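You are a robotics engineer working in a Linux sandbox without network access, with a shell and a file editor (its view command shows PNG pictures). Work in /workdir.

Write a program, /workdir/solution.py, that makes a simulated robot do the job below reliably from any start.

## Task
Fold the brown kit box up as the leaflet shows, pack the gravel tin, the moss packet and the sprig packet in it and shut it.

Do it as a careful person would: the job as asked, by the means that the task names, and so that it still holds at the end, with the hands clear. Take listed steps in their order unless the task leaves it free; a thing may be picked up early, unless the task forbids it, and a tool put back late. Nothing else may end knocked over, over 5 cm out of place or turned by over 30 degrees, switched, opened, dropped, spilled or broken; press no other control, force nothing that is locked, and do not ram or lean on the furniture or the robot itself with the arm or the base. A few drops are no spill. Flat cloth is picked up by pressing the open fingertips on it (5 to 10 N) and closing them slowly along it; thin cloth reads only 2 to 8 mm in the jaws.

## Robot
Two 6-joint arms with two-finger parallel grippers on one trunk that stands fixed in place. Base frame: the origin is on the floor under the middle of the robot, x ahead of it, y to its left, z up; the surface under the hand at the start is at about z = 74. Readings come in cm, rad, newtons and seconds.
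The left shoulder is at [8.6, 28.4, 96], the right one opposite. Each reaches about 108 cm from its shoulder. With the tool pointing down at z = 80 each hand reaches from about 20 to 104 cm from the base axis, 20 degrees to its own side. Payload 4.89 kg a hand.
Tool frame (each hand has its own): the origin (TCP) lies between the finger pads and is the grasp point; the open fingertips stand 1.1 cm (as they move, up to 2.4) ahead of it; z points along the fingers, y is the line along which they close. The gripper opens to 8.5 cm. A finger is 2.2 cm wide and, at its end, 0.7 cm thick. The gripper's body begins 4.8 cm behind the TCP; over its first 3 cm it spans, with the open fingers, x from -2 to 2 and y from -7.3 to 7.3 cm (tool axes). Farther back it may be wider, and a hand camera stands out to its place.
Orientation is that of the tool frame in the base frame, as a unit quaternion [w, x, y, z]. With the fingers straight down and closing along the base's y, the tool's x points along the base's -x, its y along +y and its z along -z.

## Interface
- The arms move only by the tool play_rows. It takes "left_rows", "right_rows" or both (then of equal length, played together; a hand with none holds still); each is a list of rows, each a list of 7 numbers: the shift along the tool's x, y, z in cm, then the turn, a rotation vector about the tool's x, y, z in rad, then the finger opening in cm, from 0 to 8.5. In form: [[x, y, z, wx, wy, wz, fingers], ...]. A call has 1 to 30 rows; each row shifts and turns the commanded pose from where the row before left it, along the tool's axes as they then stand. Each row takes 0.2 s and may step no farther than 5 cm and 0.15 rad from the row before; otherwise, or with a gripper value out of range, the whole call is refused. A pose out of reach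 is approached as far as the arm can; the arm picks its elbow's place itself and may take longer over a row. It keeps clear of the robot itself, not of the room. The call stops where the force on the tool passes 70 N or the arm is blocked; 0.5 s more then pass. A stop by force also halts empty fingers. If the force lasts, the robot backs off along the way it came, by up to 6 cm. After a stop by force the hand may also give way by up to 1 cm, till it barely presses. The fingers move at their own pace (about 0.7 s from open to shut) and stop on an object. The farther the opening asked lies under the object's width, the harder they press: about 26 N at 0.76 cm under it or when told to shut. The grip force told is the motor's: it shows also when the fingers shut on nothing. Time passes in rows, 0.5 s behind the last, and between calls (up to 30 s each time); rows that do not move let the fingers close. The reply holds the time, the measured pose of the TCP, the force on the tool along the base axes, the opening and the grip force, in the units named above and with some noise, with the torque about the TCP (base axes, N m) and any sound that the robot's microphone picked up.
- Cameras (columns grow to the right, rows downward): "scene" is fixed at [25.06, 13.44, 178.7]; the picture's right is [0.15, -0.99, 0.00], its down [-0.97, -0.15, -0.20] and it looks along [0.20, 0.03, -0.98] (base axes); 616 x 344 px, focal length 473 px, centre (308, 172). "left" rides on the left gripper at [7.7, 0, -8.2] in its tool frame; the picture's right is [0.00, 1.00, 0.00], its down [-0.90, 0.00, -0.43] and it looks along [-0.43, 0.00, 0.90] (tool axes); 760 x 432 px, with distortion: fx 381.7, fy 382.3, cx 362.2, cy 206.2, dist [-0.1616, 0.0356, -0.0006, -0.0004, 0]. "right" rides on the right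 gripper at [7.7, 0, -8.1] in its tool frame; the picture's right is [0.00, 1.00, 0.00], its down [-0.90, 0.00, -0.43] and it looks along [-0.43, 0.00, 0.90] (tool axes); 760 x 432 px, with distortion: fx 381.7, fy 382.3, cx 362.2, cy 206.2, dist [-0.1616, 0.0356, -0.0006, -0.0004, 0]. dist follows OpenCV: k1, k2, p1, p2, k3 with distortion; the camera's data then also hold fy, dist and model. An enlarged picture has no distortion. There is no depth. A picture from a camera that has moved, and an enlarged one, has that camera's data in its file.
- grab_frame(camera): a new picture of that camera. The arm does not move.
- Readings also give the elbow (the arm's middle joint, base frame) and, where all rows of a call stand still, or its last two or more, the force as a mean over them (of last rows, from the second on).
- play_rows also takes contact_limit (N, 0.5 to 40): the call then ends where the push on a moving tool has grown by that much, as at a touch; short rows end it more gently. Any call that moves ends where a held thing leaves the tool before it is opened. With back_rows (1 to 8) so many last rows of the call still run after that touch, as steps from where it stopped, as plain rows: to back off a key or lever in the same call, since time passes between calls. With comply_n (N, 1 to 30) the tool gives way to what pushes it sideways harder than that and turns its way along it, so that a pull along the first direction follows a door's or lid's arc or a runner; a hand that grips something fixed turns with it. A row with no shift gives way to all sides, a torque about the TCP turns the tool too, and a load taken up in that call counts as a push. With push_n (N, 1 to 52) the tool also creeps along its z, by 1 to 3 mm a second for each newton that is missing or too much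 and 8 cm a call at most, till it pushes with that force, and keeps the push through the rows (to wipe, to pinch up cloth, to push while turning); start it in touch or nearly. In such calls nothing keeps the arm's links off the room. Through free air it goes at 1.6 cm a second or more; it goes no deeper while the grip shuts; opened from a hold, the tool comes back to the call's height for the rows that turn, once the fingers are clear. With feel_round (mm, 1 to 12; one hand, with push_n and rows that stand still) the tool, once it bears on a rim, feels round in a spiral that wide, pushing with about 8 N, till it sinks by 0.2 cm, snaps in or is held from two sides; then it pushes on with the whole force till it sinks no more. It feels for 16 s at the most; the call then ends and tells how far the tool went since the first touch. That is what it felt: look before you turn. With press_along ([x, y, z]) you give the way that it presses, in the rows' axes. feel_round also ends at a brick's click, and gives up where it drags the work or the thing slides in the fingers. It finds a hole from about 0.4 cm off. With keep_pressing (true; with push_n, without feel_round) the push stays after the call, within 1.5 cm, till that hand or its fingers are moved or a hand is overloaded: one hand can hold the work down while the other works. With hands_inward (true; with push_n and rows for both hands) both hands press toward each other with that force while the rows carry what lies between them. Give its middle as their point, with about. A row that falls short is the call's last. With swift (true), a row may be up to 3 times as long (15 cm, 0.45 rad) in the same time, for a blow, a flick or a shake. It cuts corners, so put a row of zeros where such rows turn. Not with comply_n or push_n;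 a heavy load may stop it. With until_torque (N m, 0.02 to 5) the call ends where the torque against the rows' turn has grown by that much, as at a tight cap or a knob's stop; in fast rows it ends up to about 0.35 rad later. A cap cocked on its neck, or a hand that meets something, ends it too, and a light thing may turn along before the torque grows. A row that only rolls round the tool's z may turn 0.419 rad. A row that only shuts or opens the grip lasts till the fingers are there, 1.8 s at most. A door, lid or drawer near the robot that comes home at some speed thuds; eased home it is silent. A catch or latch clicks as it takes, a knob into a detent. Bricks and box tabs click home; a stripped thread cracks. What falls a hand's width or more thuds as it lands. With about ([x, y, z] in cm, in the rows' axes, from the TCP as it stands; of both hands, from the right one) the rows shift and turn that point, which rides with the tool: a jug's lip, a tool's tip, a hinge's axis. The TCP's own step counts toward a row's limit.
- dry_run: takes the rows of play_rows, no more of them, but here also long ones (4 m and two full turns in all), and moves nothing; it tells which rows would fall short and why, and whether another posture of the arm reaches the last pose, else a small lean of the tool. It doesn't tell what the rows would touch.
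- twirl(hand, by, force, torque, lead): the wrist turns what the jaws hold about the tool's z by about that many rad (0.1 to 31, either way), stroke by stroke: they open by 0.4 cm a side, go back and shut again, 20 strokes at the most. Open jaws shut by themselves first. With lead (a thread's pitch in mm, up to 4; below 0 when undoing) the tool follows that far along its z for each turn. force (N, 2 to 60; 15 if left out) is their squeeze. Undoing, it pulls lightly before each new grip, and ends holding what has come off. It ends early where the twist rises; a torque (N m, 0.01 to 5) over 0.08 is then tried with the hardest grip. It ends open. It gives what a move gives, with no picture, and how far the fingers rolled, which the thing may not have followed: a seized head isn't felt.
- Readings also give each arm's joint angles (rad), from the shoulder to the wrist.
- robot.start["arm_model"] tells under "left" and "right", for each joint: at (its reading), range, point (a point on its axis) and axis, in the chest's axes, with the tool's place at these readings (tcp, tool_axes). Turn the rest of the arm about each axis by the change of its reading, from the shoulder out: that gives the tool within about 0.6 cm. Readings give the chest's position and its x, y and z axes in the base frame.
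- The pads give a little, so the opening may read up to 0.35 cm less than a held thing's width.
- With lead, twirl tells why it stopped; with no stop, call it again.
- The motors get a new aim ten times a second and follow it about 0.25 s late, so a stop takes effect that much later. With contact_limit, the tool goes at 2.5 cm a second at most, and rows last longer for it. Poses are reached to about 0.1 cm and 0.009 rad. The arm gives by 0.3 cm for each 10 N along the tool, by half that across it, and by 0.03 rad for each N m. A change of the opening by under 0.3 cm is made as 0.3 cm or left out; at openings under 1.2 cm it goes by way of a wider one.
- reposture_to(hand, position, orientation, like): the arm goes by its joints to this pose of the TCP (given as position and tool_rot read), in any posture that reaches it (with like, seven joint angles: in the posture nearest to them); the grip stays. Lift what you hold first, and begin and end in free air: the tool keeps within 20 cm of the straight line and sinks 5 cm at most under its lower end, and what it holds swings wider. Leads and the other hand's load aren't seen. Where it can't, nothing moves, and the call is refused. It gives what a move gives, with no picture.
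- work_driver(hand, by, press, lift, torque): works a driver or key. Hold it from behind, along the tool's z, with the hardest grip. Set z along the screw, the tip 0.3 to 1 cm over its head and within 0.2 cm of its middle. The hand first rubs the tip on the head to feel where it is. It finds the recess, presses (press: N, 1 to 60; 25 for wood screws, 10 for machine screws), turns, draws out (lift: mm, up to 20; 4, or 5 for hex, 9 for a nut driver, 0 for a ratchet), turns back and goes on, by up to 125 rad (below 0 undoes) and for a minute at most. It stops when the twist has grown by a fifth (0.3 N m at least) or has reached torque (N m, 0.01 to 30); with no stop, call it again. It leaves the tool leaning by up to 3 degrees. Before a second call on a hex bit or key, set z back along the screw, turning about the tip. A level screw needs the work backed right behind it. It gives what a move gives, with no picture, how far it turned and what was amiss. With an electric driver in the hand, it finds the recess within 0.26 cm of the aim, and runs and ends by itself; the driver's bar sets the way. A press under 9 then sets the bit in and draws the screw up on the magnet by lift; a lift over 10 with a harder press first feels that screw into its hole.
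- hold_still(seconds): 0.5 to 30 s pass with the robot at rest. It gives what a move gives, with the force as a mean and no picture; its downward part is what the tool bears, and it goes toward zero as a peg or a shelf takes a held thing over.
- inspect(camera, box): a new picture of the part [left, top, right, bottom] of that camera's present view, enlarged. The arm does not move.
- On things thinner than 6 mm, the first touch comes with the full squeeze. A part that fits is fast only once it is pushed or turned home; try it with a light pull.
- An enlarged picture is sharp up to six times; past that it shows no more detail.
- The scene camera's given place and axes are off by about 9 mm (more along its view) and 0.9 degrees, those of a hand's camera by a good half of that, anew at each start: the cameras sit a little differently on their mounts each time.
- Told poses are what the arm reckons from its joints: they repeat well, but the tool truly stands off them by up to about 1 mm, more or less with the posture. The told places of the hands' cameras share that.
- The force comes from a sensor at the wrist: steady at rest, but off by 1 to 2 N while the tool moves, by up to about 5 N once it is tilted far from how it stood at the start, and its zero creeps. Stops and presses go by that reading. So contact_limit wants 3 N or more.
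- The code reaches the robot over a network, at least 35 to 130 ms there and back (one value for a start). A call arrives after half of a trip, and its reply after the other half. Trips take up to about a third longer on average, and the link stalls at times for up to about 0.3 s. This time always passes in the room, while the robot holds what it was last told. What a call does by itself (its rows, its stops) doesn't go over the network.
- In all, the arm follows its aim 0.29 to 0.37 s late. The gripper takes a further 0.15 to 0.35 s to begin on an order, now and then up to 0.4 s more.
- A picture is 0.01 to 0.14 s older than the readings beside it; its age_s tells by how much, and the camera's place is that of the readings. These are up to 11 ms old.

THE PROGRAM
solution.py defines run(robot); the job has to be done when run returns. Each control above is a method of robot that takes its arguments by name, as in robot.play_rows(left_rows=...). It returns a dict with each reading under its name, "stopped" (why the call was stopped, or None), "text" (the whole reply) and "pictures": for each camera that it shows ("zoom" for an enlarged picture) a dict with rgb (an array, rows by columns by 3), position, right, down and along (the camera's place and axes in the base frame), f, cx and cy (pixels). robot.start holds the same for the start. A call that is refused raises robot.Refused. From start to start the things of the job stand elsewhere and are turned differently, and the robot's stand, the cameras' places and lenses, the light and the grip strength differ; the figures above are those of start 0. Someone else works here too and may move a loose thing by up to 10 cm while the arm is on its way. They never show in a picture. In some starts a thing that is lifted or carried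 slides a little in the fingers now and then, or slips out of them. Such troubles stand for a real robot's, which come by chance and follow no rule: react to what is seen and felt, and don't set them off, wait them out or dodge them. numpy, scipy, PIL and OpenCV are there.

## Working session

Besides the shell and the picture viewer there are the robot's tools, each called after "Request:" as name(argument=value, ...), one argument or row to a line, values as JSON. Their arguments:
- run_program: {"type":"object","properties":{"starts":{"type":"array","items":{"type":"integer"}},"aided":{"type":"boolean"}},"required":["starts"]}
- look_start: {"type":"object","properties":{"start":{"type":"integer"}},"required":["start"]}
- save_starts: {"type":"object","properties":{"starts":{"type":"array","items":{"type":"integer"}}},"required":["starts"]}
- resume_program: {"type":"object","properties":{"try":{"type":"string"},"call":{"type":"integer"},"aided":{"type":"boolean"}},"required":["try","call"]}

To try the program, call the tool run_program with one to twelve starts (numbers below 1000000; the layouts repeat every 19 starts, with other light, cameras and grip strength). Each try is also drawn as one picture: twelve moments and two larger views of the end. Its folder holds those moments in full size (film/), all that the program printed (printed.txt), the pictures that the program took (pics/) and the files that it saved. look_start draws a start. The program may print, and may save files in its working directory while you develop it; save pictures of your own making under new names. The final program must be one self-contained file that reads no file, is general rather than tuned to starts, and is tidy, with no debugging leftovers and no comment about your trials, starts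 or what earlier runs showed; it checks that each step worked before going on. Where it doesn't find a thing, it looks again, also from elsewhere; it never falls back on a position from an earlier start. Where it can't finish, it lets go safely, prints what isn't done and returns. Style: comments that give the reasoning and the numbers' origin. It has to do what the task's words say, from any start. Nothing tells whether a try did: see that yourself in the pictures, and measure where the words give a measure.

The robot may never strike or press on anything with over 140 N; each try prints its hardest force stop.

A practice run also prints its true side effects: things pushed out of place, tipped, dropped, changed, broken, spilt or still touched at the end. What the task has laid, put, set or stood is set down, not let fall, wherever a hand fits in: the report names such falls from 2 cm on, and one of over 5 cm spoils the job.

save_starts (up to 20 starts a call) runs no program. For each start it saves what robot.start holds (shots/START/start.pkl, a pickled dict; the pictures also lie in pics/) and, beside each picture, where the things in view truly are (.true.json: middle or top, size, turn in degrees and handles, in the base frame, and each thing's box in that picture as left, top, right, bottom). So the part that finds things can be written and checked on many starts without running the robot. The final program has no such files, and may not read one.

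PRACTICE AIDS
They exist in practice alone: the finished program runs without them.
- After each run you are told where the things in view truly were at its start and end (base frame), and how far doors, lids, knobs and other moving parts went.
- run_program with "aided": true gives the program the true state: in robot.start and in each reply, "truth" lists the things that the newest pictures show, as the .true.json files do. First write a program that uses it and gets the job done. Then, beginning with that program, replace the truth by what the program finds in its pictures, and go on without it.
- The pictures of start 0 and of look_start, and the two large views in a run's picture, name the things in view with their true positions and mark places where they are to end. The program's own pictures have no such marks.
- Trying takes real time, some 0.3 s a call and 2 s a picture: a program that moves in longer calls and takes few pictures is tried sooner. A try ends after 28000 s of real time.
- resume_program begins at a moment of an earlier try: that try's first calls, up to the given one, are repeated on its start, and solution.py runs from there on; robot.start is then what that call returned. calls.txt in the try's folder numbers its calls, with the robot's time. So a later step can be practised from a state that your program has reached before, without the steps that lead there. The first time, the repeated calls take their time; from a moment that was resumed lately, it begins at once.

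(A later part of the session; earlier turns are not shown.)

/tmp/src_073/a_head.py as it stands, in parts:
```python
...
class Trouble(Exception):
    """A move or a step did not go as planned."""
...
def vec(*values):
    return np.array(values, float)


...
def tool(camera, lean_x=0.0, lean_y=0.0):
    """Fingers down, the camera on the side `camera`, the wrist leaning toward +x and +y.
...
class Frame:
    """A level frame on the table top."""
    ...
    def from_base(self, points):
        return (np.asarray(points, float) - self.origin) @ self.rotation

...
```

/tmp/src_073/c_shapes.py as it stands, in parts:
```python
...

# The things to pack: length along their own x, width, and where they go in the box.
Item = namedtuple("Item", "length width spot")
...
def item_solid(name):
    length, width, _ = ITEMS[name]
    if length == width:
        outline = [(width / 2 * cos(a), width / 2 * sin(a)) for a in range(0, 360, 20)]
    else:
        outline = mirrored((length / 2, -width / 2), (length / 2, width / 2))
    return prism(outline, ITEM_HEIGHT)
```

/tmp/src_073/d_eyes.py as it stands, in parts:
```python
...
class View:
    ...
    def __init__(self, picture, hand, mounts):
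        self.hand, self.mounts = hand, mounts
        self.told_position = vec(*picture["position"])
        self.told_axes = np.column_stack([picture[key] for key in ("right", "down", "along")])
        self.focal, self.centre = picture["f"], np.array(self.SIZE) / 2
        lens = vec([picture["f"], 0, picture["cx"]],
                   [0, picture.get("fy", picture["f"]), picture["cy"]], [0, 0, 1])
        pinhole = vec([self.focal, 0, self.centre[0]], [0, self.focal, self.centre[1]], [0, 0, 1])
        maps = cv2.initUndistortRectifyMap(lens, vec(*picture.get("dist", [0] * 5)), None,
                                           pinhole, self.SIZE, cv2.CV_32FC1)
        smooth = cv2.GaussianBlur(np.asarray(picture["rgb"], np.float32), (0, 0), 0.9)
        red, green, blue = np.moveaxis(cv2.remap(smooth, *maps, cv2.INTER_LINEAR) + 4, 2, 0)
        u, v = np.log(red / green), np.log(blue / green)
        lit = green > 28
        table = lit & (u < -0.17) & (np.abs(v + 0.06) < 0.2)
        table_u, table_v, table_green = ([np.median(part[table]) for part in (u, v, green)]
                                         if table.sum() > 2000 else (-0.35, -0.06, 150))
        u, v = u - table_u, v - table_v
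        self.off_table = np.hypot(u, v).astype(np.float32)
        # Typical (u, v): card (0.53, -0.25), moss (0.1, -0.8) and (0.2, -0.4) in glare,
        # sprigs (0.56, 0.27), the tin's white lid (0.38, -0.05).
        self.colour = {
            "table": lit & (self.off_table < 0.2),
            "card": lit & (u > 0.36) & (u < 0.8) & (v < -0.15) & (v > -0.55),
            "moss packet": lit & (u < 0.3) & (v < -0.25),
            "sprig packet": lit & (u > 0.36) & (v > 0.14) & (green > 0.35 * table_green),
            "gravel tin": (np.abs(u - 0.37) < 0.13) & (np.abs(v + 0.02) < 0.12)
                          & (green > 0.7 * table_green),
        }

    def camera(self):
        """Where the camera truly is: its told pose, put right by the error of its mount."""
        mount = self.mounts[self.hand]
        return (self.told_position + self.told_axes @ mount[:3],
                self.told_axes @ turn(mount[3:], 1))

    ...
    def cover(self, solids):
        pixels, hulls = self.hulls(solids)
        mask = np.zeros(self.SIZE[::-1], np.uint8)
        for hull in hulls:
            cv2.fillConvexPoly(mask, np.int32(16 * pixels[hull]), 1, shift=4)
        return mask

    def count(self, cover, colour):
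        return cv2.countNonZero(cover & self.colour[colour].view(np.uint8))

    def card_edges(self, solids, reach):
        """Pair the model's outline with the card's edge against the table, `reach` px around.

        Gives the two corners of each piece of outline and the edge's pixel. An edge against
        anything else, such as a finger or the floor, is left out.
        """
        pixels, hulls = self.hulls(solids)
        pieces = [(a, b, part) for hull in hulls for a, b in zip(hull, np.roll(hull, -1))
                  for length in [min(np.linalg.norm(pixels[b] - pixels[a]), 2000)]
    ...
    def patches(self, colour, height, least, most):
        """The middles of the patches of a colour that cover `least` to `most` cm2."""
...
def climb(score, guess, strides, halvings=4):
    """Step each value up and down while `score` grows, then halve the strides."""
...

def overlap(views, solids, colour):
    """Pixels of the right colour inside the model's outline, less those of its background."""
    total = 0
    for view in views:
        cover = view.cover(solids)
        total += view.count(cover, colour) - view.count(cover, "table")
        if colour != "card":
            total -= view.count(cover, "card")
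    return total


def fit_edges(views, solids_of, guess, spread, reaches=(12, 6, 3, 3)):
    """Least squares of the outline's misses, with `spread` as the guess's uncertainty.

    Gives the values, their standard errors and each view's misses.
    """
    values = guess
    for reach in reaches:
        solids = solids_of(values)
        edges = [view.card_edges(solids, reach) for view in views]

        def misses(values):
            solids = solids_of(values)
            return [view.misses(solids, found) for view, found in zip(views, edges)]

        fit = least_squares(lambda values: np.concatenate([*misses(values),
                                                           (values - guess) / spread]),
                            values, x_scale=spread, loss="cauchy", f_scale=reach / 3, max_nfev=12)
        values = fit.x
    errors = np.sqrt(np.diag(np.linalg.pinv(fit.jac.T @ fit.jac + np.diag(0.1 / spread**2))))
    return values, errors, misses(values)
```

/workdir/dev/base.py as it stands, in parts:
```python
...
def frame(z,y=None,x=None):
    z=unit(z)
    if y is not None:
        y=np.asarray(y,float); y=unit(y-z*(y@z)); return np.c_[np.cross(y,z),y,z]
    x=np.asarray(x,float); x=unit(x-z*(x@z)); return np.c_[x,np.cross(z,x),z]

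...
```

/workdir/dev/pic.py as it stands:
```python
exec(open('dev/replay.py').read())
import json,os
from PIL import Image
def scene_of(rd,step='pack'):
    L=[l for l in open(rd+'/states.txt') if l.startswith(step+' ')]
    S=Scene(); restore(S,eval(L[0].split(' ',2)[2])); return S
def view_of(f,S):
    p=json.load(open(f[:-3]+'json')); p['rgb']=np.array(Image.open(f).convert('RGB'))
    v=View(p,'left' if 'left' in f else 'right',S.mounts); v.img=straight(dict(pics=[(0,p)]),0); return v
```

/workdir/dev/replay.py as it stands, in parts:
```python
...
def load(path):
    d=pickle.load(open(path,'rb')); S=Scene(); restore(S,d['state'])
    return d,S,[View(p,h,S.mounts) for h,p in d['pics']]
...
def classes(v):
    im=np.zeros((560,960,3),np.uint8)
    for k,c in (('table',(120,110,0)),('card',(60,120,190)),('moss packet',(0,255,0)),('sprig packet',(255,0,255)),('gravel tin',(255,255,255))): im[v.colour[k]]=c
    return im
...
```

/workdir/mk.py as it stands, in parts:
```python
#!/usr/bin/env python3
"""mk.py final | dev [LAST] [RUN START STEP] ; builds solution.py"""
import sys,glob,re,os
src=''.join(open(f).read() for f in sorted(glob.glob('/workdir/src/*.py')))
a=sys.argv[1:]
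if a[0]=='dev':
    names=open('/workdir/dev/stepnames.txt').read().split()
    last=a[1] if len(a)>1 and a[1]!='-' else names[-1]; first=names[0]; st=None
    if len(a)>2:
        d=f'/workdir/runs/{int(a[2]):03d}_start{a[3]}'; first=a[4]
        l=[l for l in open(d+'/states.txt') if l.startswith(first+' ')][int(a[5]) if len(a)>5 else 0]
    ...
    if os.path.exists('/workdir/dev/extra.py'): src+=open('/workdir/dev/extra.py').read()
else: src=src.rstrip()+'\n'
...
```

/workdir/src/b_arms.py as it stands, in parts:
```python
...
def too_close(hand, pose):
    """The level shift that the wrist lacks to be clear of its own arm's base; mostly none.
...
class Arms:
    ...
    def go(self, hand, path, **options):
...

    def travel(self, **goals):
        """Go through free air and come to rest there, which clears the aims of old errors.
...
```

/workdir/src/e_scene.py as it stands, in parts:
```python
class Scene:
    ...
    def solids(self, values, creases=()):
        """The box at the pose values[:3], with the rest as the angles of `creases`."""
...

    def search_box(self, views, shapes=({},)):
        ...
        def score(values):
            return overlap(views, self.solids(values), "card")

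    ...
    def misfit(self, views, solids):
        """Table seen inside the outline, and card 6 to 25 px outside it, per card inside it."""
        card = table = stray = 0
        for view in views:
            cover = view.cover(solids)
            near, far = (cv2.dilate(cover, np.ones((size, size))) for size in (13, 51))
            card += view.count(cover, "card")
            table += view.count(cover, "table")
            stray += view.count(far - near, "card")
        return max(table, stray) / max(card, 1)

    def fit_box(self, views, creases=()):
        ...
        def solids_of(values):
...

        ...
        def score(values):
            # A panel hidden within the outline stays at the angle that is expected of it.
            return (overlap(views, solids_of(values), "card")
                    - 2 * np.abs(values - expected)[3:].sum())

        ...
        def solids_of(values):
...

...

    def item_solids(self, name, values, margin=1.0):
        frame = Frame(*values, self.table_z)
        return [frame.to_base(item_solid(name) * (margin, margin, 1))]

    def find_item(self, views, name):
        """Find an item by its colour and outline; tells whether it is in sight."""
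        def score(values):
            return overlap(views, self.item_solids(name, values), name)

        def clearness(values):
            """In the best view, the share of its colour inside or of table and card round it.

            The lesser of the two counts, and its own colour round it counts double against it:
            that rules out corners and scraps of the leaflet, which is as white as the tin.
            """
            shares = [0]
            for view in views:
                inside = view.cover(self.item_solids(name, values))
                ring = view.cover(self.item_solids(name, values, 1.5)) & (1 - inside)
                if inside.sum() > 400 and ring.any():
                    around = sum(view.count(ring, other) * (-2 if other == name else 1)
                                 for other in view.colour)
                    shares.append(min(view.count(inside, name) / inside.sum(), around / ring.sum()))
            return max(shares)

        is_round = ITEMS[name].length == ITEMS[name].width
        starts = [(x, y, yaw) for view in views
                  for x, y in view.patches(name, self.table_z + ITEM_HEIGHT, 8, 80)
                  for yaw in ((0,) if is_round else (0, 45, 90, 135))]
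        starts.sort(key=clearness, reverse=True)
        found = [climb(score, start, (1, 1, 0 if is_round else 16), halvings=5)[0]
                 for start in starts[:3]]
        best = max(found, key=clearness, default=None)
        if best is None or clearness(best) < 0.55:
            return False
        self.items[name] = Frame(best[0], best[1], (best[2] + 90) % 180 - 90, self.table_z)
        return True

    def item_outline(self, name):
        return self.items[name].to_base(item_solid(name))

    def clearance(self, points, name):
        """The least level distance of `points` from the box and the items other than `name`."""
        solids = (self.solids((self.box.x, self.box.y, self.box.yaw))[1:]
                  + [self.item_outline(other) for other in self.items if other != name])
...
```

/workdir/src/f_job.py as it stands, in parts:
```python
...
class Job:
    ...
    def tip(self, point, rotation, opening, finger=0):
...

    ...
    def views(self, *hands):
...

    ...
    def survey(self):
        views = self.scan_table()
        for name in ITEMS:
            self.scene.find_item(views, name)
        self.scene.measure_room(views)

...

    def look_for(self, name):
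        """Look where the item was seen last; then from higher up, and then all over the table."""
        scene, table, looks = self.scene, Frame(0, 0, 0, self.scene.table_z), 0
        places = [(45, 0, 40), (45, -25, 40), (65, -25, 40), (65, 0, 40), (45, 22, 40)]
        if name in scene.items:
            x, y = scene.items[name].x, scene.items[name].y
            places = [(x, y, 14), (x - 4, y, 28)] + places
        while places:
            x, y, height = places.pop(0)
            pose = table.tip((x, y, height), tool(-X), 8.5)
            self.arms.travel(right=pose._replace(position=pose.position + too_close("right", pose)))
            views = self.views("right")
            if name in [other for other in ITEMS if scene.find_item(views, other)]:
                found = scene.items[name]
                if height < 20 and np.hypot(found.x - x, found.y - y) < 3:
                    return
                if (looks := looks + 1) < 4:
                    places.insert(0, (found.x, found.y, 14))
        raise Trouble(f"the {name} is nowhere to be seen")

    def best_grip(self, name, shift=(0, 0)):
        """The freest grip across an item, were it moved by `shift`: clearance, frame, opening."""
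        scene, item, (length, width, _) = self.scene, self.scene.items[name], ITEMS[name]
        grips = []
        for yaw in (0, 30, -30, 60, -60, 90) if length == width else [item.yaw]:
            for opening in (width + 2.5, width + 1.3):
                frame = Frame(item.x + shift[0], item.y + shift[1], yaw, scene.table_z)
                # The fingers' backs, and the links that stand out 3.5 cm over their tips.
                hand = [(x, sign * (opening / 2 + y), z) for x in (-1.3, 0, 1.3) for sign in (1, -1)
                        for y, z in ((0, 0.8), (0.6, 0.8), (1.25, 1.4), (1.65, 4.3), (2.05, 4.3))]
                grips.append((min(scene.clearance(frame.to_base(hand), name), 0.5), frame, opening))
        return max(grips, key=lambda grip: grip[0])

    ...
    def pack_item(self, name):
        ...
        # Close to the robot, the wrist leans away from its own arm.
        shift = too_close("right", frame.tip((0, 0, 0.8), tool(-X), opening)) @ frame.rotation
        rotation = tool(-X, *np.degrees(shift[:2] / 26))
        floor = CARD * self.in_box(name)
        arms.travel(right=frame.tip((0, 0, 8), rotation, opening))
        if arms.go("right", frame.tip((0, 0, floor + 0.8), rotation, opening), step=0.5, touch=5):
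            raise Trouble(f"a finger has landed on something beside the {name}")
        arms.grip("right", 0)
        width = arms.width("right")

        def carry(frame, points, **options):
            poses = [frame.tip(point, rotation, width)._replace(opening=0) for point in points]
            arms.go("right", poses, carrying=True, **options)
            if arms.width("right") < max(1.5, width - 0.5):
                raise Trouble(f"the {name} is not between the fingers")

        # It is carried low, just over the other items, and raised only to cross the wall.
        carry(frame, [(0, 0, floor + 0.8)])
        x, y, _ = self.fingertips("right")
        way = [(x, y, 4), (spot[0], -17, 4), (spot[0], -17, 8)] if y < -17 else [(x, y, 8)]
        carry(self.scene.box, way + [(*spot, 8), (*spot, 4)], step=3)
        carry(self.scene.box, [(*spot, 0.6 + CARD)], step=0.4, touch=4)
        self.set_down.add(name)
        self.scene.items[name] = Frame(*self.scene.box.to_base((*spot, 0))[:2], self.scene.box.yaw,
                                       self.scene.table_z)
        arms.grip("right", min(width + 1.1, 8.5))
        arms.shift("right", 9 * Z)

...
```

View /workdir/pics/m.png

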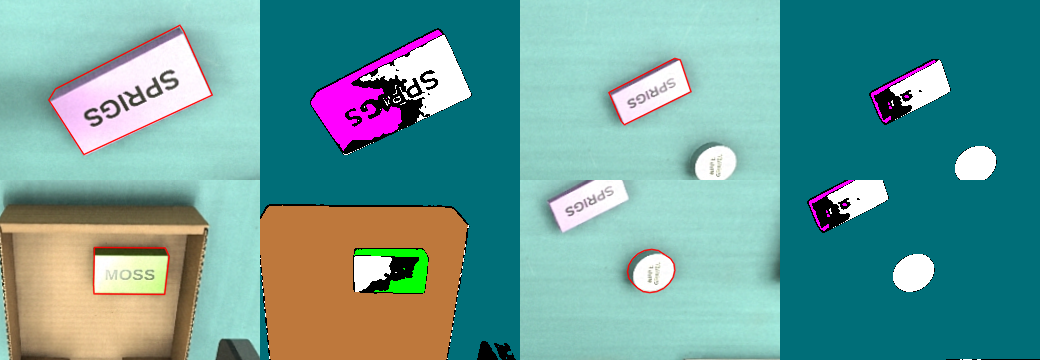

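```bash
cd /workdir && python3 - <<'E'
p='src/c_shapes.py'; s=open(p).read()
old=s[s.index('# The things to pack'):s.index('def item_solid')]
new='''# The things to pack: length along their own x, width, colour, and where they go in the box.
Item = namedtuple("Item", "length width colour spot")
ITEM_HEIGHT = 2.0
ITEMS = {
    "moss packet": Item(7.5, 4.5, "green", (-3.2, -2.8)),
    "sprig packet": Item(8.5, 4.0, "pink", (0.0, 4.0)),
    "gravel tin": Item(5.3, 5.3, "white", (4.4, -2.8)),
}


'''
s=s.replace(old,new).replace("length, width, _ = ITEMS[name]","length, width = ITEMS[name][:2]")
open(p,'w').write(s)

p='src/d_eyes.py'; s=open(p).read()
old=s[s.index('        # Typical (u, v)'):s.index('    def camera(self)')]
new='''        # Typical (u, v): card (0.53, -0.25), the moss packet (0.1, -0.8), the sprig packet
        # (0.56, 0.27), the tin's white lid (0.38, -0.05). Glare fades the packets toward white.
        card = lit & (u > 0.36) & (u < 0.8) & (v < -0.15) & (v > -0.55)
        moss = lit & (u < 0.3) & (v < -0.25)
        sprig = (green > 0.35 * table_green) & (u > 0.36) & (u < 0.9) & (v > 0.14)
        pale = (green > 0.7 * table_green) & (u > 0.23) & (u < 0.52) & (v > -0.3) & (v < 0.2)
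        self.colour = {"table": lit & (self.off_table < 0.2), "card": card, "green": moss,
                       "pink": sprig, "white": pale & ~(card | moss | sprig)}

'''
s=s.replace(old,new)
old=s[s.index('    def count(self'):s.index('    def card_edges')]
new='''    def count(self, cover, **weights):
        """The pixels of each named colour within `cover`, weighted and summed."""
        return sum(weight * cv2.countNonZero(cover & self.colour[colour].view(np.uint8))
                   for colour, weight in weights.items())

'''
s=s.replace(old,new)
old=s[s.index('def overlap'):s.index('def fit_edges')]
new='''def overlap(views, solids, **weights):
    """The weighted pixels inside the model's outline, less those that show the table."""
    return sum(view.count(view.cover(solids), table=-1, **weights) for view in views)


'''
s=s.replace(old,new)
open(p,'w').write(s)

p='src/e_scene.py'; s=open(p).read()
s=s.replace('overlap(views, self.solids(values), "card")','overlap(views, self.solids(values), card=1)').replace('overlap(views, solids_of(values), "card")','overlap(views, solids_of(values), card=1)')
s=s.replace('view.count(cover, "card")','view.count(cover, card=1)').replace('view.count(cover, "table")','view.count(cover, table=1)').replace('view.count(far - near, "card")','view.count(far - near, card=1)')
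old=s[s.index('    def find_item(self'):s.index('    def item_outline')]
new='''    def find_item(self, views, name):
        """Find an item by its colour and outline; tells whether it is in sight."""
        length, width, colour, _ = ITEMS[name]
        own = {"white": 1, colour: 1}
        # Its own colour round it counts double against it. That rules out the corners and scraps
        # of the leaflet, which is as white as the tin.
        around = {"table": 1, "card": 1, "green": 1, "pink": 1, colour: -2}

        def score(values):
            return overlap(views, self.item_solids(name, values), card=-1, **own)

        def clearness(values):
            """In the best view, the lesser of the right colours' shares inside and round it."""
            shares = [0]
            for view in views:
                inside = view.cover(self.item_solids(name, values))
                ring = view.cover(self.item_solids(name, values, 1.5)) & (1 - inside)
                area = cv2.countNonZero(inside)
                if area > 400 and ring.any() and view.count(inside, **{colour: 1}) > 0.1 * area:
                    shares.append(min(view.count(inside, **own) / area,
                                      view.count(ring, **around) / cv2.countNonZero(ring)))
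            return max(shares)

        starts = [(x, y, yaw) for view in views
                  for x, y in view.patches(colour, self.table_z + ITEM_HEIGHT, 3, 80)
                  for yaw in ((0,) if length == width else (0, 45, 90, 135))]
        starts.sort(key=clearness, reverse=True)
        found = [climb(score, start, (1, 1, 0 if length == width else 16), halvings=5)[0]
                 for start in starts[:3]]
        best = max(found, key=clearness, default=None)
        if best is None or clearness(best) < 0.6:
            return False
        self.items[name] = Frame(best[0], best[1], (best[2] + 90) % 180 - 90, self.table_z)
        for view in views:  # so that the glare on a packet is not taken for the tin
            view.colour["white"] &= view.cover([self.item_outline(name)]) == 0
        return True

    def find_items(self, views):
        return [name for name in ITEMS if self.find_item(views, name)]

'''
s=s.replace(old,new)
open(p,'w').write(s)

p='src/f_job.py'; s=open(p).read()
s=s.replace('''        for name in ITEMS:
            self.scene.find_item(views, name)
''','''        self.scene.find_items(views)
''')
old=s[s.index('    def look_for'):s.index('    def best_grip')]
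new='''    def sighted(self, name, x, y, height):
        pose = Frame(0, 0, 0, self.scene.table_z).tip((x, y, height), tool(-X), 8.5)
        self.arms.travel(right=pose._replace(position=pose.position + too_close("right", pose)))
        return name in self.scene.find_items(self.views("right"))

    def look_closely(self, name):
        """Look from right above the item's last place, then from aside, out of the glare."""
        for dx, dy, height in ((0, 0, 14), (-4, -7, 18), (-6, 0, 28), (0, 0, 14)):
            before = self.scene.items[name]
            if self.sighted(name, before.x + dx, before.y + dy, height) and np.linalg.norm(
                    self.scene.items[name].origin - before.origin) < 3:
                return True
        return False

    def look_for(self, name):
        """Look where the item was seen last, and then all over the table."""
        if name in self.scene.items and self.look_closely(name):
            return
        for x, y in ((45, 0), (45, -25), (65, -25), (65, 0), (45, 22), (30, -12), (32, 22)):
            if self.sighted(name, x, y, 40) and self.look_closely(name):
                return
        raise Trouble(f"the {name} is nowhere to be seen")

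'''
s=s.replace(old,new)
s=s.replace("scene, item, (length, width, _) = self.scene, self.scene.items[name], ITEMS[name]","scene, item, (length, width) = self.scene, self.scene.items[name], ITEMS[name][:2]")
old=s[s.index('        width = arms.width("right")\n\n        def carry'):s.index('        # It is carried low')]
new='''        width = arms.width("right")
        # The pads' give takes up to 0.35 cm off the reading. The three items differ by more.
        if not -0.45 < width - ITEMS[name].width < 0.3:
            raise Trouble(f"the {name} is not between the fingers")

        def carry(frame, points, **options):
            poses = [frame.tip(point, rotation, width)._replace(opening=0) for point in points]
            arms.go("right", poses, carrying=True, **options)
            if arms.width("right") < width - 0.5:
                raise Trouble(f"the {name} has slipped from the fingers")

'''
s=s.replace(old,new)
open(p,'w').write(s)
E
sed -i "s/('moss packet',(0,255,0)),('sprig packet',(255,0,255)),('gravel tin',(255,255,255))/('green',(0,255,0)),('pink',(255,0,255)),('white',(255,255,255))/" dev/replay.py
cat > dev/allitems.py <<'E'
exec(open('dev/pic.py').read())
# every right picture of the given runs: which items are found, and are they where an item ever was?
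for rd in sys.argv[1:]:
    s=int(rd.split('start')[1]); T={x['name']:x for x in json.load(open(f'shots/{s%19}/pics/000_scene.true.json'))['things']}
    S=scene_of(rd); box=S.box; n={k:[0,0] for k in ITEMS}; errs=[]
    for f in sorted(glob.glob(rd+'/pics/*_right.png')+glob.glob(rd+'/pics/00[3-9]_left.png')):
        v=view_of(f,S); S.items={}
        for name in S.find_items([v]):
            it=S.items[name]; d=np.hypot(it.x-T[name]['centre'][0],it.y-T[name]['centre'][1]); sp=vec(*ITEMS[name].spot,0)
            d2=np.linalg.norm(box.from_base(it.origin)-sp); d3=np.hypot(it.x-box.x-sp[0],it.y+8-sp[1])
            if min(d,d2,d3)<2: n[name][0]+=1; errs+=[d] if d<2 else []
            else: print('  odd',f[5:],name,vec(it.x,it.y,it.yaw),f'{d:.1f} {d2:.1f} {d3:.1f}')
    print(rd,[v[0] for v in n.values()],np.percentile(errs,[50,90,100]))
E
time python3 dev/allitems.py runs/078_start{6,7,8,10,11,12} runs/073_start{1,2,4,5}
```

```text
  odd 078_start6/pics/311_right.png gravel tin [ 46.93 -17.12   0.  ] 6.0 39.1 13.2
  odd 078_start6/pics/314_right.png gravel tin [ 47.01 -17.09   0.  ] 6.1 39.0 13.1
  odd 078_start6/pics/322_right.png gravel tin [ 47.02 -17.08   0.  ] 6.1 39.0 13.1
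runs/078_start6 [14, 16, 10] [0.14 0.19 0.26]
runs/078_start7 [19, 11, 9] [0.16 0.23 0.38]
runs/078_start8 [20, 21, 21] [0.09 0.31 1.65]
runs/078_start10 [12, 13, 12] [0.3  0.38 1.29]
  odd 078_start11/pics/288_right.png gravel tin [64.74 -1.77  0.  ] 2.7 26.2 15.9
  odd 078_start11/pics/296_right.png gravel tin [64.86 -1.73  0.  ] 2.7 26.3 16.0
runs/078_start11 [20, 15, 20] [0.2  0.27 0.34]
runs/078_start12 [15, 10, 17] [0.14 0.32 0.49]
  odd 073_start1/pics/269_right.png moss packet [42.3  22.05  0.  ] 30.8 3.2 32.9
runs/073_start1 [15, 15, 11] [0.1  0.21 0.25]
  odd 073_start2/pics/249_right.png gravel tin [ 54.98 -35.17   0.  ] 2.0 54.8 25.2
runs/073_start2 [11, 15, 8] [0.21 0.28 0.29]
runs/073_start4 [17, 20, 11] [0.14 0.26 0.38]
runs/073_start5 [31, 30, 15] [0.19 0.35 1.79]
real	0m48.073s
user	0m49.179s
sys	0m1.329s
```

```bash
cd /workdir; SAVE=0 ./mk.py dev
```

```text
(no output)
```

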